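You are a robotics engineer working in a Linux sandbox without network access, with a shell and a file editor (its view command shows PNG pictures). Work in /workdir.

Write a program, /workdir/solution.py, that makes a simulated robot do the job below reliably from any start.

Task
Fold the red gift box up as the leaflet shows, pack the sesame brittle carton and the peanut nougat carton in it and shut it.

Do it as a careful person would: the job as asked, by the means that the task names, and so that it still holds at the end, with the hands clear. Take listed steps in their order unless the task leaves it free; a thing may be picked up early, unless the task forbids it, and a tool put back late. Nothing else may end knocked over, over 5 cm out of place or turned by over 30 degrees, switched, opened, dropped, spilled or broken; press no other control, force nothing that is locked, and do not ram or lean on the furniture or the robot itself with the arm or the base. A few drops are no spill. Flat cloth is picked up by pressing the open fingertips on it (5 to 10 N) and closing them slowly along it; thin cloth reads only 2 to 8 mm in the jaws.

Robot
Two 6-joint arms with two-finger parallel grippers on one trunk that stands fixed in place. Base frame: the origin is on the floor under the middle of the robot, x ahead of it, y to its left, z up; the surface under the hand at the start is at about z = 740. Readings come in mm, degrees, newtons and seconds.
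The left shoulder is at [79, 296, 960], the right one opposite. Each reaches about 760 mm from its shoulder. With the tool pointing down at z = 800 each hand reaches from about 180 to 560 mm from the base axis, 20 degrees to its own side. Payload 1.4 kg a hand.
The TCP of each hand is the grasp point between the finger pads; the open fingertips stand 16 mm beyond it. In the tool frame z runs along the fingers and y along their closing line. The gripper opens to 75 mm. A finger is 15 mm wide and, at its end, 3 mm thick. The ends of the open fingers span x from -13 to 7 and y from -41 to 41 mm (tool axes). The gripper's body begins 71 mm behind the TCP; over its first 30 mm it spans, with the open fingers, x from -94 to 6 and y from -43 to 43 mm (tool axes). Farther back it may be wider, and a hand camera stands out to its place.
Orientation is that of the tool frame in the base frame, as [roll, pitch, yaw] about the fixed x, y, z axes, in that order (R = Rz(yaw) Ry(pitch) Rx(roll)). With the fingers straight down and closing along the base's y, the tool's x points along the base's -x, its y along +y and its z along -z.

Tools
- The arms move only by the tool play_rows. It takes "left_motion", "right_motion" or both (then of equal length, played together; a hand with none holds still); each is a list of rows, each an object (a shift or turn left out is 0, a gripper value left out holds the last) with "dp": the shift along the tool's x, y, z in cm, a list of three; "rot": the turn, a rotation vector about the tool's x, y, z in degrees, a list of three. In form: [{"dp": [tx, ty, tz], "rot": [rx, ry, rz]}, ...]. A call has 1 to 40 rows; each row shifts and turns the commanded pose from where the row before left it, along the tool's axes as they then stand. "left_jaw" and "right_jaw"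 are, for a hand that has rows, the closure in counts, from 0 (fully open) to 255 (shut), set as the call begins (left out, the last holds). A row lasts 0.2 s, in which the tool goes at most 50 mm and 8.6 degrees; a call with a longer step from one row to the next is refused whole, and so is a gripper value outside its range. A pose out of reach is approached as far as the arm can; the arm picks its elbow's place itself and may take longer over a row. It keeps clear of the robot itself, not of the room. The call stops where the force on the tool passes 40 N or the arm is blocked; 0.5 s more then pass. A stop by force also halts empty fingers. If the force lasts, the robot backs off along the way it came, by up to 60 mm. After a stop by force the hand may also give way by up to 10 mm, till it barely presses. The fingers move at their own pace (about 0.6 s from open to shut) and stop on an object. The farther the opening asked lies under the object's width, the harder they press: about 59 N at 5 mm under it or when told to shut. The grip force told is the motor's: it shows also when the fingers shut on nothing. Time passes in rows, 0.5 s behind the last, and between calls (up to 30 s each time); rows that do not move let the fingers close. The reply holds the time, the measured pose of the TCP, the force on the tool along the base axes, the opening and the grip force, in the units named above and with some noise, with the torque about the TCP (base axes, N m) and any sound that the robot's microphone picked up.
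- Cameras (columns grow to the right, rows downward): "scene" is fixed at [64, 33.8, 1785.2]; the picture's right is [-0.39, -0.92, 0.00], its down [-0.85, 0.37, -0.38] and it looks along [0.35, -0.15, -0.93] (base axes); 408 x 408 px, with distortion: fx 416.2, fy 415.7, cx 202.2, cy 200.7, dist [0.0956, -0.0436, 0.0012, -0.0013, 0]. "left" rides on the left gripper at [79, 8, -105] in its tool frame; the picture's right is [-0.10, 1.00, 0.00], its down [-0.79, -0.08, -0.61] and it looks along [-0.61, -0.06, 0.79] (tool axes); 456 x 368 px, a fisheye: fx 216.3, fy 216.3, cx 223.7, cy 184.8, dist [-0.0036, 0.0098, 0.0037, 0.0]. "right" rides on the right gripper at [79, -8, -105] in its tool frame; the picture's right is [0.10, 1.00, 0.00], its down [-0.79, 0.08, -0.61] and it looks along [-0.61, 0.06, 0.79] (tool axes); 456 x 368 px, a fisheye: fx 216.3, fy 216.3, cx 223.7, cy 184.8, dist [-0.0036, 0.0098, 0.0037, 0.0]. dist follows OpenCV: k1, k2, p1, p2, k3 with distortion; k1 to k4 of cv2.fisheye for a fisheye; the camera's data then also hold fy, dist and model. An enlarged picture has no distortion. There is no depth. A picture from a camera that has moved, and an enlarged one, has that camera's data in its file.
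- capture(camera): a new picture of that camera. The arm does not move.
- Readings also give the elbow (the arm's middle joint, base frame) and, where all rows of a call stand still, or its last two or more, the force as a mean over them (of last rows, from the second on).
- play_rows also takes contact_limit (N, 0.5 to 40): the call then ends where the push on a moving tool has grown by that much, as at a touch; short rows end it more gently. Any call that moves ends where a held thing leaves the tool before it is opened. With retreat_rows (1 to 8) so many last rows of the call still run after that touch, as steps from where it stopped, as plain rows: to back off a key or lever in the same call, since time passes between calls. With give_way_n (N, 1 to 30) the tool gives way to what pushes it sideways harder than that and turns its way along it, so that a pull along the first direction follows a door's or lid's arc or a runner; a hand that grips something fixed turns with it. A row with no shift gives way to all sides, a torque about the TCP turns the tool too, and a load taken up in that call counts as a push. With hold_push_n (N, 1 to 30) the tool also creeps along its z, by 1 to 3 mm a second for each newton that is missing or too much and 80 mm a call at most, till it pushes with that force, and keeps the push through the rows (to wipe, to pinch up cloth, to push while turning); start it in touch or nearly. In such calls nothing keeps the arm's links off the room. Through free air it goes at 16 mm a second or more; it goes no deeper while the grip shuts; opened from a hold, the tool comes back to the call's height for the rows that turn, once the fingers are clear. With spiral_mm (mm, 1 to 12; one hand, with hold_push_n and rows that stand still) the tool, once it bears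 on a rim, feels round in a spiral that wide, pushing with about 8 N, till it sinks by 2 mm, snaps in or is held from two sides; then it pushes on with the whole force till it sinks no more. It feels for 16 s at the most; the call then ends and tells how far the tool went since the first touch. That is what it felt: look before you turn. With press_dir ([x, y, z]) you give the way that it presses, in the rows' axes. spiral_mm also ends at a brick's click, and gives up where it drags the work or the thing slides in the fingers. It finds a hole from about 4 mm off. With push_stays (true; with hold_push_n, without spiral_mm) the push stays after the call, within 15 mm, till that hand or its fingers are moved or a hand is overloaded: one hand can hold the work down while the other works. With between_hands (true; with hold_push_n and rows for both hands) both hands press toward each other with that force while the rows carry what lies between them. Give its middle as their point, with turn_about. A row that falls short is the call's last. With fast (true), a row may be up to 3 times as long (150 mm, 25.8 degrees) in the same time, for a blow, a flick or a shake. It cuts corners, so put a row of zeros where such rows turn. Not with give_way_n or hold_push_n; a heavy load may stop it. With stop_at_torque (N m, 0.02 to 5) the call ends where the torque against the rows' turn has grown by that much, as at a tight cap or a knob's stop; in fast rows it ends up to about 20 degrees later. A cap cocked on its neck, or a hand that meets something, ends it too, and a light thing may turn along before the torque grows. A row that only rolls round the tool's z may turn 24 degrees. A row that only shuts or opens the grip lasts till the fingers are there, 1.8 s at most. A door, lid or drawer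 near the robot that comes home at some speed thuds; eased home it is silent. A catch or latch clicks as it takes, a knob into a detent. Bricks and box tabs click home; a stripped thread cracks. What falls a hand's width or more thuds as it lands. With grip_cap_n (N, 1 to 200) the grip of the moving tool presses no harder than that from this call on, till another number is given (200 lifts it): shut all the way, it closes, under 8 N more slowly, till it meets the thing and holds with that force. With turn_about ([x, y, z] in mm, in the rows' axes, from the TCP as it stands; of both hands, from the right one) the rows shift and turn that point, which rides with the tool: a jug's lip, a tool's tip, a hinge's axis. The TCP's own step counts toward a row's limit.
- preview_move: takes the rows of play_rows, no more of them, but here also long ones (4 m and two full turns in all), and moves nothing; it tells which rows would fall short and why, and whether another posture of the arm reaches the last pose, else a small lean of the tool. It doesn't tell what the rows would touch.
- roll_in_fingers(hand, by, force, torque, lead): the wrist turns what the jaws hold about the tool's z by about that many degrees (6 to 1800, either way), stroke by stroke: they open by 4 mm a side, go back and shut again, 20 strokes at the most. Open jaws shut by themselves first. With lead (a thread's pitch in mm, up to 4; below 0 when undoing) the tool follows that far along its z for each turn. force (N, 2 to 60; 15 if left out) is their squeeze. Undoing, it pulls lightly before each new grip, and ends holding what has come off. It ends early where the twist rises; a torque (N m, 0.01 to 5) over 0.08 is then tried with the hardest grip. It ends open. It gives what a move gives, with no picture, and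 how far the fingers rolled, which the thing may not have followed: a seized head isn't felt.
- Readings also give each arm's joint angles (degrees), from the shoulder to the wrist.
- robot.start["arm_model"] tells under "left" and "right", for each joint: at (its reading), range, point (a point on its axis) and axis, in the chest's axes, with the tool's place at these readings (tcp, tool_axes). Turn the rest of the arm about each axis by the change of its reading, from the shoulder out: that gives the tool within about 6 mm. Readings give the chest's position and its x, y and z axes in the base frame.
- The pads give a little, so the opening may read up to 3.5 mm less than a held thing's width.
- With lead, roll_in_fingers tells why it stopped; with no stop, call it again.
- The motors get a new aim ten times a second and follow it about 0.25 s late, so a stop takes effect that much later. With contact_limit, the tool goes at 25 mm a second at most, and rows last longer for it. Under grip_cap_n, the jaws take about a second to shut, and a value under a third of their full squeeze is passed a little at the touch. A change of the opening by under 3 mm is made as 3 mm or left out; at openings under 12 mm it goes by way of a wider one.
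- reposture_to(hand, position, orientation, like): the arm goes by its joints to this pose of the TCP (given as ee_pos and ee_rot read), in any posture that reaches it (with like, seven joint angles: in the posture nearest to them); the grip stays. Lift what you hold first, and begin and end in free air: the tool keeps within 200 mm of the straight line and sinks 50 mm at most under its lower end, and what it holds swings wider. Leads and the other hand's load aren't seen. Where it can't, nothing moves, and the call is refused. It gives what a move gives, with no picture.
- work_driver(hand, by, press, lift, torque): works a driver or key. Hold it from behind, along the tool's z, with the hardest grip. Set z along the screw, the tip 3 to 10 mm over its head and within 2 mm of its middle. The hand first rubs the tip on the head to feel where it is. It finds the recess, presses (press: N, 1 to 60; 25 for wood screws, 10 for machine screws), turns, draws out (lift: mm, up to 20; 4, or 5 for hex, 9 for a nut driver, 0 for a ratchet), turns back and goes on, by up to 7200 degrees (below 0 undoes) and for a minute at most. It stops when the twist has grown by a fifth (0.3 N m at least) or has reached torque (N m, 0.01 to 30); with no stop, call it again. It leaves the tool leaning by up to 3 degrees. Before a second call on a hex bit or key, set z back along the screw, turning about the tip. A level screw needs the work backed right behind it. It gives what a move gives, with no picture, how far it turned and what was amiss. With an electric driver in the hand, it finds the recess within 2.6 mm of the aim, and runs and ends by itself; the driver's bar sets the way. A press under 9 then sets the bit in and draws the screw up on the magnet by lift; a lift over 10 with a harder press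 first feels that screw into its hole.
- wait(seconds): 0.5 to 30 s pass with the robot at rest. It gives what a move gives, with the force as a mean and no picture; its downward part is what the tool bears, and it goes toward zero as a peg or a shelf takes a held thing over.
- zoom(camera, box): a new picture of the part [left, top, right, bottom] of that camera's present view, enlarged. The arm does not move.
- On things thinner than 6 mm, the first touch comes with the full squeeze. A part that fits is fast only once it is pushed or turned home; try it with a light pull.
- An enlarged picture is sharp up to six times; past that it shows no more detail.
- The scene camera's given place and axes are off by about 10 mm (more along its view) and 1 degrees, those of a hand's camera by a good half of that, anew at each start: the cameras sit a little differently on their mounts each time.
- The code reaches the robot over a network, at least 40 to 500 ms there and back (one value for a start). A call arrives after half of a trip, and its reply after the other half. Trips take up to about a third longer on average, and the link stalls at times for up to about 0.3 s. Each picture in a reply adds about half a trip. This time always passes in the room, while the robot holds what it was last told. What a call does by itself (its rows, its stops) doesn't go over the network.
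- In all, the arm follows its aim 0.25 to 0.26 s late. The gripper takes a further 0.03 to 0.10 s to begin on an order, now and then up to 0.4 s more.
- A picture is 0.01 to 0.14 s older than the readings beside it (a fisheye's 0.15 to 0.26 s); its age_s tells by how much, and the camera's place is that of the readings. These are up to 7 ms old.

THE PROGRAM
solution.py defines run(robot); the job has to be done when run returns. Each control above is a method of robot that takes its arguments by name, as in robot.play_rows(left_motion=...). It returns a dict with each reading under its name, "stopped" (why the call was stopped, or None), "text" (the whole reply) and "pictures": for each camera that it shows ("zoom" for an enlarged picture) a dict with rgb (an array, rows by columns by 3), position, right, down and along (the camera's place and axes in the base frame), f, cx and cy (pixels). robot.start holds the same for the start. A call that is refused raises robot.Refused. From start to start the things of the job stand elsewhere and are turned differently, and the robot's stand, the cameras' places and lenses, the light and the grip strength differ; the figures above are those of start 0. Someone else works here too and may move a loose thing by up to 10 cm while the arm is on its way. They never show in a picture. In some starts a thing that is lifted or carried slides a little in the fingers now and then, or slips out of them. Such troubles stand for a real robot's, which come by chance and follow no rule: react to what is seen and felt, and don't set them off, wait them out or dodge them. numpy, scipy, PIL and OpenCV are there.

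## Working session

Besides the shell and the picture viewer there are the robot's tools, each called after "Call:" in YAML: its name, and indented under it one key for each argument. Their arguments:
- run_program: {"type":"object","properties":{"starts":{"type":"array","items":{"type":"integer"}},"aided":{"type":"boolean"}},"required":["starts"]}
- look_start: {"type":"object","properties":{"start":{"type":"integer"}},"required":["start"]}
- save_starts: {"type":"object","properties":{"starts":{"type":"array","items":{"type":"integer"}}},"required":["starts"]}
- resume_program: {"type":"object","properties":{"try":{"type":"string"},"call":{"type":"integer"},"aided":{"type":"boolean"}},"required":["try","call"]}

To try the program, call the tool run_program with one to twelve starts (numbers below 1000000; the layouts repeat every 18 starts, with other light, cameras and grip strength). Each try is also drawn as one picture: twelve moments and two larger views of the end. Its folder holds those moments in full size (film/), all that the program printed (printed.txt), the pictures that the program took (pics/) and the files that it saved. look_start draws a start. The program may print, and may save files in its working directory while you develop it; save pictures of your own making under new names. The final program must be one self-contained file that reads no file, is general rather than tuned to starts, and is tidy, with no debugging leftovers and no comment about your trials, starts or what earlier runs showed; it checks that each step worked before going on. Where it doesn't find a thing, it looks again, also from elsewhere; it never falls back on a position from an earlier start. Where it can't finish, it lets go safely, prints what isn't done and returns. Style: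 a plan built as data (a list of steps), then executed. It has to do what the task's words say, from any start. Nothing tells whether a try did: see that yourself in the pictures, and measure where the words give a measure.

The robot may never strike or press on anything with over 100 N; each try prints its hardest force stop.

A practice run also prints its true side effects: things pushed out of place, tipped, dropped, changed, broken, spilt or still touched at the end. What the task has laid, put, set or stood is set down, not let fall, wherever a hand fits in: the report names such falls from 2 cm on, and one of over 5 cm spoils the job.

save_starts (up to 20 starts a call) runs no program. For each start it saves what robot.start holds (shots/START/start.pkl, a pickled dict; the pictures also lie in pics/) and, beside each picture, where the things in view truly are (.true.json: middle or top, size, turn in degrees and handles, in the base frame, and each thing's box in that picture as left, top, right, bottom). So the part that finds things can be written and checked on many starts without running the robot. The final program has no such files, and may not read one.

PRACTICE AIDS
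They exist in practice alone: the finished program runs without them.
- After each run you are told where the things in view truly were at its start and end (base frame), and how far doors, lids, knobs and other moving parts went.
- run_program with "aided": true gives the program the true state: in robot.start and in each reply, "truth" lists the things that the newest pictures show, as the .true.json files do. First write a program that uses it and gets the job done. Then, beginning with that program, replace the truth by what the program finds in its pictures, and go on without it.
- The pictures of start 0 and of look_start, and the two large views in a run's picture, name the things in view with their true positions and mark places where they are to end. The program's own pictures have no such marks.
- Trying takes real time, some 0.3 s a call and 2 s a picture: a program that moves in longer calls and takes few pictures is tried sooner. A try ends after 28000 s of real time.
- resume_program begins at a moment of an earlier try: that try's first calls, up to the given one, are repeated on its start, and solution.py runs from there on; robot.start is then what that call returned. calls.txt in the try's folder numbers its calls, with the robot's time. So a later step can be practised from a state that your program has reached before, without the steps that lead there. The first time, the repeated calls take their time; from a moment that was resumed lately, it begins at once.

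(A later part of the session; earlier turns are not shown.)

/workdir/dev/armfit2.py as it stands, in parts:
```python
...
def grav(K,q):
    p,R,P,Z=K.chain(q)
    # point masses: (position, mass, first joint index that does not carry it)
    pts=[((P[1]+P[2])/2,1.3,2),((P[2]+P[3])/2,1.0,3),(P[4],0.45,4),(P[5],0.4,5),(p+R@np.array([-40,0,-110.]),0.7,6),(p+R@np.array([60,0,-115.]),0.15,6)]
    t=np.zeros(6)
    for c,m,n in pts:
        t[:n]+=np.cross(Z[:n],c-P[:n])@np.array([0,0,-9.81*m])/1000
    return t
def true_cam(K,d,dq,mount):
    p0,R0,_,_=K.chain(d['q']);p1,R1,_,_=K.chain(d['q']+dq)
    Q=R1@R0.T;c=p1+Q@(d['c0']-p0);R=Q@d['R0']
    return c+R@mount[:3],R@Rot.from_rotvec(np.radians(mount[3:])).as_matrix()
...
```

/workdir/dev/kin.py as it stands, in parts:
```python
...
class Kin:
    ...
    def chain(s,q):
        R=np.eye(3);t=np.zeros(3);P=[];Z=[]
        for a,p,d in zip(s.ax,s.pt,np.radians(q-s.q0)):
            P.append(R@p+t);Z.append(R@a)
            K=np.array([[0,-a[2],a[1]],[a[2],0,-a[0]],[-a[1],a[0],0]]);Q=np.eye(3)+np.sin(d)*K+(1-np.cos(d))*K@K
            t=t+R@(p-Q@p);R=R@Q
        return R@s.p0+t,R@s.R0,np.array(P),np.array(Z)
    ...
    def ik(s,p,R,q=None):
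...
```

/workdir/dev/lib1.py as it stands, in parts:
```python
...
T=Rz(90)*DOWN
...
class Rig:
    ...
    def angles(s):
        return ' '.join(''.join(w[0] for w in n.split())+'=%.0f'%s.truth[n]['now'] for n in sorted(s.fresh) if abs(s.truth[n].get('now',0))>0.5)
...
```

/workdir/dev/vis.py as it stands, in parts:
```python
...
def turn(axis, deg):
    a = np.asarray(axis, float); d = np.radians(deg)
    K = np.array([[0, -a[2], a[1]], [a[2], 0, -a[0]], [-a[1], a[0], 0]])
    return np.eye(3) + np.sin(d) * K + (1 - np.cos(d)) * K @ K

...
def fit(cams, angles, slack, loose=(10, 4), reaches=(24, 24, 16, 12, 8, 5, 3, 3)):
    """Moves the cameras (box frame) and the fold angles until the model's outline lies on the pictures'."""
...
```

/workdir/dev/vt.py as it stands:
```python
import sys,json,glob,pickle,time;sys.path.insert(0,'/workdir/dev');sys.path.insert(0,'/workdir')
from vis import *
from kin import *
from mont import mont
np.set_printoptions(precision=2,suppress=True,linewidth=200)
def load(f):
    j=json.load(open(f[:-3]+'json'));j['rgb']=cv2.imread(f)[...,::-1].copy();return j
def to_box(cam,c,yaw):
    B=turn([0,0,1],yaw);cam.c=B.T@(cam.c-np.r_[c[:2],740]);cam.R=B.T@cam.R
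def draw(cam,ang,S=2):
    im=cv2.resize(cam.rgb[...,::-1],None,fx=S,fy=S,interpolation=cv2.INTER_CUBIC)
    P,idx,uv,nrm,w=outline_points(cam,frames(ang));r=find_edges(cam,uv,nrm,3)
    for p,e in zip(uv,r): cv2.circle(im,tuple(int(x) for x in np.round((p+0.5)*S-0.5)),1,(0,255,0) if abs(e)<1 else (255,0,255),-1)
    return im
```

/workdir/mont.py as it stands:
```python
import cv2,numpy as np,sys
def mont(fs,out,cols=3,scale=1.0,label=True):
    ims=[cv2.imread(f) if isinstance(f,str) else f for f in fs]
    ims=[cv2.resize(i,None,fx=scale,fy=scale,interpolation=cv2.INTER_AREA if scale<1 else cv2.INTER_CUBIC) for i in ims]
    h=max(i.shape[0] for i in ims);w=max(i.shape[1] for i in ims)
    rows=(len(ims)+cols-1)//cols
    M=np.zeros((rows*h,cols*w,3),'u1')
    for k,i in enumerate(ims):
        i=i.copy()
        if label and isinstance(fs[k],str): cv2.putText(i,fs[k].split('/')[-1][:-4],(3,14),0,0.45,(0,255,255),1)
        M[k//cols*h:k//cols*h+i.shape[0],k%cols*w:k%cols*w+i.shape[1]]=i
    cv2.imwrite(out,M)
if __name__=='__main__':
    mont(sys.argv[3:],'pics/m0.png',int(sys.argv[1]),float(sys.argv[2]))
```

```bash
cd /workdir/dev; cat > armfit4.py <<'E'
from vt import *
from scipy.optimize import least_squares
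exec(open('armfit2.py').read().split('for run in')[0])
def rv(v): return Rot.from_rotvec(np.radians(v)).as_matrix()
sets=[]
for run in sys.argv[1:]:
    D,K,tr=pickle.load(open(run+'/fit.pkl','rb'));L,m=pickle.load(open(run+'/log.pkl','rb'))
    idx=[i for i,l in enumerate(L) if l.get('pic') in('left','right')]
    for d,i in zip(D,idx):
        h=d['h'];k=K[h]
        d['tau']=grav(k,d['q']);d['W']=np.linalg.cholesky(np.linalg.inv(d['cov']*0.2**2+np.diag([.2]*3+[.05]*3)**2)).T
        qc,_=k.ik(L[i]['cmd'][h][0],L[i]['cmd'][h][1].as_matrix(),d['q']);d['lag']=qc-d['q']
    for h in('left','right'): sets.append(([d for d in D if d['h']==h],K[h],tr))
for mode in ['','f','fd','fds','fdsr','fdr','fdl']:
    def res(x,raw=False):
        out=[];g=x[:24]
        for n,(E,k,tr) in enumerate(sets):
            y=x[24+18*n:42+18*n];B=turn([0,0,1],tr['yaw']);c0=np.r_[tr['centre'][:2],740]
            for d in E:
                dq=y[:6]+('f' in mode)*g[:6]*d['tau']/np.array([5,5,5,1,1,1])+('d' in mode)*g[6:12]*np.sign(d['lag'])+('s' in mode)*g[12:18]*np.tanh(d['tau']/0.05)
                c,R=true_cam(k,d,dq,y[6:12])
                if 'l' in mode:
                    _,_,P,Z=k.chain(d['q']);c=c+sum(g[18+i]*3*(P[i+1]-P[i])/np.linalg.norm(P[i+1]-P[i]) for i in range(5))
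                Q=rv(y[15:18]*['r' in mode,'r' in mode,1]);c=k.pt[0]+Q@(c-k.pt[0])+y[12:15];R=Q@R
                c=B.T@(c-c0);R=B.T@R
                e=np.r_[d['cb']-c,np.degrees(Rot.from_matrix(d['Rb']@R.T).as_rotvec())]
                if raw:
                    tip=R@(d['R0'].T@(d['p']-d['c0']));e[:3]+=np.cross(np.radians(e[3:]),tip)
                out.append(e if raw else d['W']@e)
        if raw: return np.array(out)
        pr=np.r_[[2]*24,([3]*6+[8]*3+[.6]*3+[20]*3+[1]*3)*len(sets)]
        return np.r_[np.concatenate(out),x/pr]
    s=least_squares(res,np.zeros(24+18*len(sets)),max_nfev=6);x=s.x;e=res(x,True)
    print(mode,'cost',round(s.cost),'rms',np.sqrt((e**2).mean(0)),'flex',x[:6],'dir',x[6:12],'lash',x[12:18],'len',x[18:23]*3)
    if mode in('fdr','fd'): print(x[24:].reshape(-1,18))
E
time python3 armfit4.py ../runs/009_start14 ../runs/009_start1
```

```text
 cost 2655 rms [2.   1.23 1.37 0.29 0.17 0.14] flex [0. 0. 0. 0. 0. 0.] dir [0. 0. 0. 0. 0. 0.] lash [0. 0. 0. 0. 0. 0.] len [0. 0. 0. 0. 0.]
f cost 2107 rms [1.78 1.22 1.29 0.26 0.15 0.13] flex [0.   0.24 0.59 0.56 0.58 0.97] dir [-0. -0.  0. -0.  0.  0.] lash [-0. -0.  0.  0.  0.  0.] len [-0. -0.  0.  0. -0.]
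fd cost 1455 rms [1.35 0.94 1.22 0.22 0.16 0.14] flex [ 0.    0.14  0.92  0.37 -0.08  0.78] dir [-0.19 -0.03 -0.01 -0.09 -0.15 -0.07] lash [-0.  0. -0.  0.  0. -0.] len [-0. -0. -0.  0. -0.]
[[ 0.25 -0.86 -0.5  -2.06  0.92  1.21 -0.17  1.46 -5.38 -0.05  0.19 -0.83 -6.69 -0.42  0.62  0.   -0.   -0.22]
 [ 0.02 -0.26 -0.74 -0.67  0.17 -1.44 -1.06 -3.11  3.92 -0.44 -0.27  0.5  -1.08  1.48 -1.18  0.   -0.    0.02]
 [-0.28  1.52 -3.1   6.8   0.97  0.46 -1.34 -3.6  -6.48 -0.38 -0.55  1.28 16.38 -2.22  0.38  0.   -0.    0.25]
 [-0.16 -0.63 -0.35  0.44 -0.09 -1.59  0.12 -6.51 -8.1  -0.29  0.11 -1.07  0.54 -0.12  0.42  0.    0.   -0.14]]
fds cost 1438 rms [1.34 0.93 1.19 0.21 0.16 0.14] flex [ 0.    0.1   1.19  0.21 -0.09  0.52] dir [-0.19 -0.02  0.01 -0.11 -0.15 -0.07] lash [-0.    0.04 -1.17  0.04 -0.    0.03] len [0. 0. 0. 0. 0.]
fdsr cost 1164 rms [1.25 0.91 1.09 0.19 0.14 0.1 ] flex [ 0.    0.05  1.26  0.08  0.3  -0.15] dir [-0.2  -0.05 -0.01 -0.12 -0.15 -0.04] lash [ 0.    0.74 -1.32  0.06  0.01  0.01] len [-0. -0.  0.  0. -0.]
fdr cost 1193 rms [1.26 0.92 1.13 0.2  0.15 0.1 ] flex [ 0.    0.12  0.91  0.29  0.28 -0.04] dir [-0.2  -0.05 -0.03 -0.1  -0.15 -0.05] lash [ 0. -0. -0.  0. -0.  0.] len [ 0. -0. -0. -0. -0.]
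[[ 0.26 -0.41 -0.47 -2.12  0.51  1.28 -0.17  1.48 -5.24  0.08  0.25 -0.81 -6.36  0.06  0.37  0.14 -0.66 -0.23]
 [ 0.04  0.29 -0.83 -0.76 -0.28 -1.48 -1.14 -3.35  3.92 -0.37 -0.32  0.62 -1.04  0.86 -0.98 -0.21 -0.65  0.04]
 [-0.26  2.09 -3.08  6.74  0.68  0.47 -1.34 -3.65 -6.42 -0.28 -0.5   1.3  16.68 -1.77  0.33  0.01 -0.68  0.22]
 [-0.11  0.44 -0.55  0.41 -0.78 -1.67 -0.05 -6.9  -7.99 -0.26  0.06 -0.84  0.79 -1.17  0.53 -0.23 -1.24 -0.11]]
fdl cost 1365 rms [1.3  0.98 1.16 0.22 0.15 0.14] flex [0.   0.15 0.73 0.2  0.05 0.58] dir [-0.18 -0.05 -0.03 -0.08 -0.15 -0.07] lash [-0. -0.  0. -0.  0.  0.] len [-0.01 -0.88  1.84 -4.56 -0.31]
real	1m16.930s
user	1m19.379s
sys	0m0.258s
```

```bash
cd /workdir/dev; python3 - <<'E'
s=open('armfit4.py').read()
s=s.replace("""    s=least_squares(res,np.zeros(24+18*len(sets)),max_nfev=6);x=s.x;e=res(x,True)
""","""    x=np.zeros(24+18*len(sets))
    for it in range(3):
        r=res(x);J=np.array([(res(x+1e-3*e)-r)/1e-3 for e in np.eye(len(x))]).T;x=x-np.linalg.lstsq(J,r,rcond=None)[0]
    class s: cost=(res(x)**2).sum()/2
    e=res(x,True)
""").replace("['','f','fd','fds','fdsr','fdr','fdl']","['fd','fdr','fdsr','fdl','fdrl']")
open('armfit4.py','w').write(s)
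E
time python3 armfit4.py ../runs/009_start14 ../runs/009_start1
```

```text
fd cost 425 rms [0.54 0.57 0.55 0.21 0.12 0.1 ] flex [0.   0.42 0.34 0.36 0.14 1.03] dir [-0.16 -0.03 -0.   -0.06 -0.06 -0.06] lash [ 0.  0. -0.  0. -0. -0.] len [-0.  0.  0.  0.  0.]
[[  0.11  -1.28  -0.26  -1.91   0.99   1.58   1.25   3.34  -7.63   0.15  -0.28  -0.3   -8.82  -2.37  -2.69  -0.     0.    -0.01]
 [ -0.03  -1.47  -0.28   0.14   0.22  -0.9   -2.83  -3.98   4.81  -0.47   0.12   0.04  -0.65   2.91  -4.92   0.    -0.    -0.  ]
 [  0.07  -1.44  -0.08   7.23   0.88  -0.27  -3.48  -2.49 -10.83  -0.65   0.13   0.2   30.12  -4.99  -9.47  -0.     0.    -0.01]
 [ -0.56  -1.48   0.48   0.53  -0.23  -2.66   3.35  -6.35 -12.59  -0.18  -0.47  -0.51   2.89   3.78  -3.85   0.     0.    -0.06]]
fdr cost 206 rms [0.43 0.39 0.41 0.14 0.09 0.06] flex [ 0.    0.27  0.69  0.2   0.6  -0.04] dir [-0.18 -0.05 -0.03 -0.08 -0.06 -0.04] lash [-0. -0.  0. -0. -0.  0.] len [-0.  0.  0.  0. -0.]
[[  0.16  -0.17  -0.68  -2.13   0.69   1.69   1.17   3.19  -7.3    0.27  -0.21  -0.24  -8.98  -1.34  -1.64  -0.08  -0.74  -0.02]
 [  0.09  -0.17  -0.85  -0.19  -0.28  -0.74  -3.22  -4.53   5.44  -0.41   0.14   0.08  -1.12   0.96  -2.31  -0.16  -0.81   0.01]
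 [  0.2   -0.12  -0.59   7.14   0.5   -0.23  -3.63  -2.73 -10.39  -0.54   0.24   0.17  30.22  -3.69  -8.95  -0.12  -1.06  -0.02]
 [ -0.4   -0.13  -0.13   0.29  -0.94  -2.44   2.54  -7.14 -11.8   -0.17  -0.38  -0.46   2.71   1.52  -1.49  -0.35  -1.05  -0.04]]
fdsr cost 194 rms [0.41 0.39 0.4  0.14 0.08 0.06] flex [ 0.    0.28  0.69  0.08  0.38 -0.74] dir [-0.18 -0.05 -0.01 -0.09 -0.06 -0.04] lash [ 0.   -0.13 -0.36  0.06  0.07  0.05] len [-0.  0. -0. -0. -0.]
fdl cost 300 rms [0.41 0.44 0.54 0.16 0.1  0.09] flex [ 0.    0.19 -0.46  0.49  0.27  0.7 ] dir [-0.13 -0.05 -0.02 -0.05 -0.05 -0.05] lash [-0. -0. -0.  0. -0. -0.] len [-1.29 -1.52 -1.96 -2.11  2.9 ]
fdrl cost 160 rms [0.33 0.31 0.39 0.12 0.07 0.05] flex [0.   0.09 0.32 0.22 0.5  0.06] dir [-0.16 -0.04 -0.02 -0.08 -0.05 -0.04] lash [ 0.  0.  0.  0.  0. -0.] len [-5.24 -0.41 -1.62 -0.75  0.68]
real	0m31.305s
user	0m32.228s
sys	0m0.178s
```

```bash
mkdir -p /workdir/src; cd /workdir/src; cat > a_head.py <<'E'
"""Folds the red gift box from its flat blank, packs the two cartons and shuts the lid.

Lengths are in mm and angles in degrees. The box frame has its origin in the middle of the box's floor,
on the table, with y toward the lid and z up.
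"""
import cv2
import numpy as np
from scipy.spatial.transform import Rotation

HANDS = ('left', 'right')
TABLE = 740.0
UP = np.array([0.0, 0.0, 1.0])


class GiveUp(Exception):
    """A step did not work, even when tried again."""


def vec(*parts):
    return np.hstack(parts).astype(float)


def unit(v):
    return v / (np.linalg.norm(v, axis=-1, keepdims=True) + 1e-12)


def turn(axis, degrees):
    x, y, z = axis
    k = np.array([[0, -z, y], [z, 0, -x], [-y, x, 0]])
    a = np.radians(degrees)
    return np.eye(3) + np.sin(a) * k + (1 - np.cos(a)) * k @ k


def matrix(rotvec):
    return turn(unit(np.asarray(rotvec, float)), np.linalg.norm(rotvec))


def rotvec(rot):
    return np.degrees(Rotation.from_matrix(rot).as_rotvec())


def wrap(angle, period=360):
    return (angle + period / 2) % period - period / 2


def cos(degrees):
    return np.cos(np.radians(degrees))


def sin(degrees):
    return np.sin(np.radians(degrees))


def tool(heading, lean_x=0.0, lean_y=0.0):
    """Fingers down with the camera toward heading, then the wrist leaned toward x and y."""
    return matrix([-lean_y, lean_x, 0]) @ turn(UP, heading) @ np.diag([1.0, -1.0, -1.0])


E
cat > b_blank.py <<'E'
# ---------------------------------------------------------------- the blank

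CARD = 1.6


def blank_panels():
    """name: (parent, point on its crease, axis of its crease, outline), on the flat blank."""
    def rect(x0, x1, y0, y1):
        return [(x0, y0), (x1, y0), (x1, y1), (x0, y1)]

    def mirrored(points, sx, sy=1):
        return [(sx * x, sy * y) for x, y in points]

    ear = [(76, 55.9), (121, 55.9), (124.9, 59.8), (124.9, 94), (100.4, 108.3), (76, 110)]
    wing = [(70, 113.2), (77, 114.2), (86, 118), (94.4, 124.2), (103, 133.2), (119.7, 157.5), (119.7, 194), (70, 211.8)]
    tuck = [(66, 216.4), (66, 247.5), (64.2, 255.6), (59.3, 262.8), (52.3, 267.6), (44, 269.3)]
    inner = [(141, -51.2), (197, -48.2), (197, 48.2), (141, 51.2)]
    panels = {'floor': (None, None, None, rect(-78, 78, -53.5, 53.5)),
              'front': ('floor', (0, -53.5), (-1, 0), rect(-76, 76, -111.8, -53.5)),
              'back': ('floor', (0, 53.5), (1, 0), rect(-76, 76, 53.5, 111.6)),
              'lid': ('back', (0, 111.6), (1, 0), rect(-70.3, 70.3, 111.6, 216.4)),
              'tuck': ('lid', (0, 216.4), (1, 0), tuck + mirrored(tuck[::-1], -1))}
    for side, s in (('left', -1), ('right', 1)):
        axis = (0, -s)
        panels[side + ' outer'] = ('floor', (s * 78, 0), axis, mirrored(rect(78, 136.2, -54.3, 54.3), s))
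        panels[side + ' top'] = (side + ' outer', (s * 136.2, 0), axis, mirrored(rect(136.2, 141, -51.3, 51.3), s))
        panels[side + ' inner'] = (side + ' top', (s * 141, 0), axis, mirrored(inner, s))
        panels[side + ' front ear'] = ('front', (s * 76, 0), axis, mirrored(ear, s, -1))
        panels[side + ' back ear'] = ('back', (s * 76, 0), axis, mirrored(ear, s))
        panels[side + ' wing'] = ('lid', (s * 70, 0), axis, mirrored(wing, s))
    return panels


def anticlockwise(points):
    p = np.array(points, float)
    q = np.roll(p, -1, 0)
    return p if (p[:, 0] * q[:, 1] - p[:, 1] * q[:, 0]).sum() > 0 else p[::-1]


PANELS = blank_panels()
NAMES = list(PANELS)
FOLDS = NAMES[1:]
OUTLINES = [anticlockwise(PANELS[name][3]) for name in NAMES]


def carried_by():
    """1 where the panel (row) moves with the fold (column)."""
    table = np.zeros((len(NAMES), len(FOLDS)))
    for row, name in enumerate(NAMES):
        while name != 'floor':
            table[row, FOLDS.index(name)] = 1
            name = PANELS[name][0]
    return table


def edge_samples(gap=4.0):
    """Rows of panel number, place and direction along all straight edges of the blank."""
    rows = []
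    for i, outline in enumerate(OUTLINES):
        for a, b in zip(outline, np.roll(outline, -1, 0)):
            length, d = np.linalg.norm(b - a), unit(b - a)
            count = max(1, int((length - 3) / gap))
            for u in (np.arange(count) + 0.5) / count:
                p = a + d * (1.5 + u * (length - 3))
                notch = NAMES[i] == 'front' and p[1] < -111 and abs(p[0]) < 13
                tab = abs(p[0]) > 196 and 16 < abs(p[1]) < 41
                if not notch and not tab:
                    rows.append((i, *p, *d))
    return np.array(rows)


CARRIED = carried_by()
EDGES = edge_samples()


class Shape:
    """The blank in the box frame with its creases at the given angles."""

    def __init__(self, angles):
        self.rot, self.shift, self.pivot, self.axis = [np.eye(3)], [np.zeros(3)], [], []
        for name, angle in zip(FOLDS, angles):
            parent, at, axis, _ = PANELS[name]
            rot, shift = self.rot[NAMES.index(parent)], self.shift[NAMES.index(parent)]
            at, axis = vec(at, CARD / 2), vec(axis, 0)
            fold = turn(axis, angle)
            self.rot.append(rot @ fold)
            self.shift.append(shift + rot @ (at - fold @ at))
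            self.pivot.append(shift + rot @ at)
            self.axis.append(rot @ axis)
        self.rot, self.shift, self.pivot, self.axis = map(np.array, (self.rot, self.shift, self.pivot, self.axis))

    def place(self, name, point):
        """Where a point of the flat blank has got to with its panel."""
        i = NAMES.index(name)
        return self.rot[i] @ vec(point) + self.shift[i]

    def first_hit(self, origin, rays):
        """How far along each ray the nearest panel is (inf for none)."""
        best = np.full(len(rays), np.inf)
        for outline, rot, shift in zip(OUTLINES, self.rot, self.shift):
            o, d = (origin - shift) @ rot, rays @ rot
            far = (CARD / 2 - o[2]) / np.where(np.abs(d[:, 2]) < 1e-9, 1e-9, d[:, 2])
            side = np.roll(outline, -1, 0) - outline
            out = np.c_[side[:, 1], -side[:, 0]]
            within = ((o[:2] + far[:, None] * d[:, :2]) @ out.T - (outline * out).sum(1)).max(1) <= 0
            best = np.where(within & (far > 0) & (far < best), far, best)
        return best


E
cat > d_arm.py <<'E'
# ---------------------------------------------------------------- the arms

TIP = np.array([4.5, 0.0, 16.0])                            # end of the shut fingers, in the tool frame
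STIFFNESS = np.radians([80, 80, 80, 10, 10, 10]) * 1000     # N mm for each degree that a joint trails
STICTION = np.array([0.28, 0.85, 0.45, 0.52, 0.57, 0.42])   # degrees by which a moving joint trails
BACKLASH = np.array([0.18, 0.05, 0.03, 0.08, 0.06, 0.04])
SAG = np.array([0.0, 0.054, 0.138, 0.2, 0.6, 0.0]) / 1000   # degrees unseen by the motor, for each N mm
# What a start changes: joint offsets, shift and tilt of the arm's base, shift and tilt of the camera.
ARM_ERROR = vec(np.zeros(9), -0.15, -0.9, np.zeros(7))
ARM_SPREAD = vec(1, 1, 1, 4, 1.5, 2.5, [15] * 3, 0.3, 0.3, 0.1, [8] * 3, [0.6] * 3)


class Arm:
    """One arm's kinematics, as its motors read them and as they truly are."""
    JOINTS = [0, 1, 3, 4, 5, 6]

    def __init__(self, model, chest, axes):
        axes = np.array(axes, float).T
        self.zero = np.array(model['at'])[self.JOINTS]
        self.limits = np.array(model['range'])[self.JOINTS]
        self.points = np.array(model['point'])[self.JOINTS] @ axes.T + chest
        self.axes = unit(np.array(model['axis'])[self.JOINTS] @ axes.T)
        self.tcp = axes @ model['tcp'] + chest
        self.tcp_rot = matrix(rotvec(axes @ np.array(model['tool_axes']).T))
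        self.error = ARM_ERROR.copy()

    def chain(self, q):
        """The tool's place and axes, and a point and the axis of each joint."""
        rot, shift, points, axes = np.eye(3), np.zeros(3), [], []
        for axis, point, angle in zip(self.axes, self.points, q - self.zero):
            points.append(rot @ point + shift)
            axes.append(rot @ axis)
            step = turn(axis, angle)
            rot, shift = rot @ step, shift + rot @ (point - step @ point)
        return rot @ self.tcp + shift, rot @ self.tcp_rot, np.array(points), np.array(axes)

    def sag(self, q):
        p, rot, points, axes = self.chain(q)
        masses = [((points[1] + points[2]) / 2, 1.3, 2), ((points[2] + points[3]) / 2, 1.0, 3), (points[4], 0.45, 4),
                  (points[5], 0.4, 5), (p + rot @ vec(-22, 0, -111), 0.85, 6)]
        torque = np.zeros(6)
        for centre, mass, joints in masses:
            torque[:joints] -= 9.81 * mass * np.cross(axes[:joints], centre - points[:joints])[:, 2]
        return SAG * torque

    def base(self):
        rot = matrix(self.error[9:12])
        return rot, self.points[0] - rot @ self.points[0] + self.error[6:9]

    def true_chain(self, q, lead=0.0):
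        """Like chain, but in truth, for readings q of joints that last moved the way of lead."""
        p, rot, points, axes = self.chain(q + self.error[:6] + self.sag(q) - BACKLASH * lead)
        tilt, shift = self.base()
        return tilt @ p + shift, tilt @ rot, points @ tilt.T + shift, axes @ tilt.T

    def solve(self, p, rot, q):
        """The readings at which the tool truly has this pose (None out of reach), searched from q."""
        tilt, shift = self.base()
        p, rot, q = tilt.T @ (p - shift), tilt.T @ rot, q + self.error[:6]
        for _ in range(40):
            at, now, points, axes = self.chain(q)
            miss = vec(p - at, 200 * np.radians(rotvec(rot @ now.T)))
            if np.abs(miss).max() < 0.05:
                q = q - self.error[:6] - self.sag(q)
                return q if self.room(q) > 0 else None
            jac = np.vstack([np.cross(axes, at - points).T, 200 * axes.T])
            step = np.linalg.solve(jac.T @ jac + 25 * np.eye(6), jac.T @ miss)
            q = q + np.degrees(step * min(1, 0.4 / np.abs(step).max()))
        return None

    def room(self, q):
        """Degrees to the nearest joint limit."""
        return np.minimum(q - self.limits[:, 0], self.limits[:, 1] - q).min()


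E
cd ..; python3 - <<'E'
import cv2,numpy as np
ims=[]
for s in (0,1,5,14):
  for h in('left','right'):
    i=cv2.imread(f'shots/{s}/pics/000_{h}.png')[130:230,140:320];ims.append(cv2.resize(i,None,fx=3,fy=3,interpolation=cv2.INTER_CUBIC))
from mont import mont
mont(ims,'pics/m0.png',2)
E
```

```text
(no output)
```

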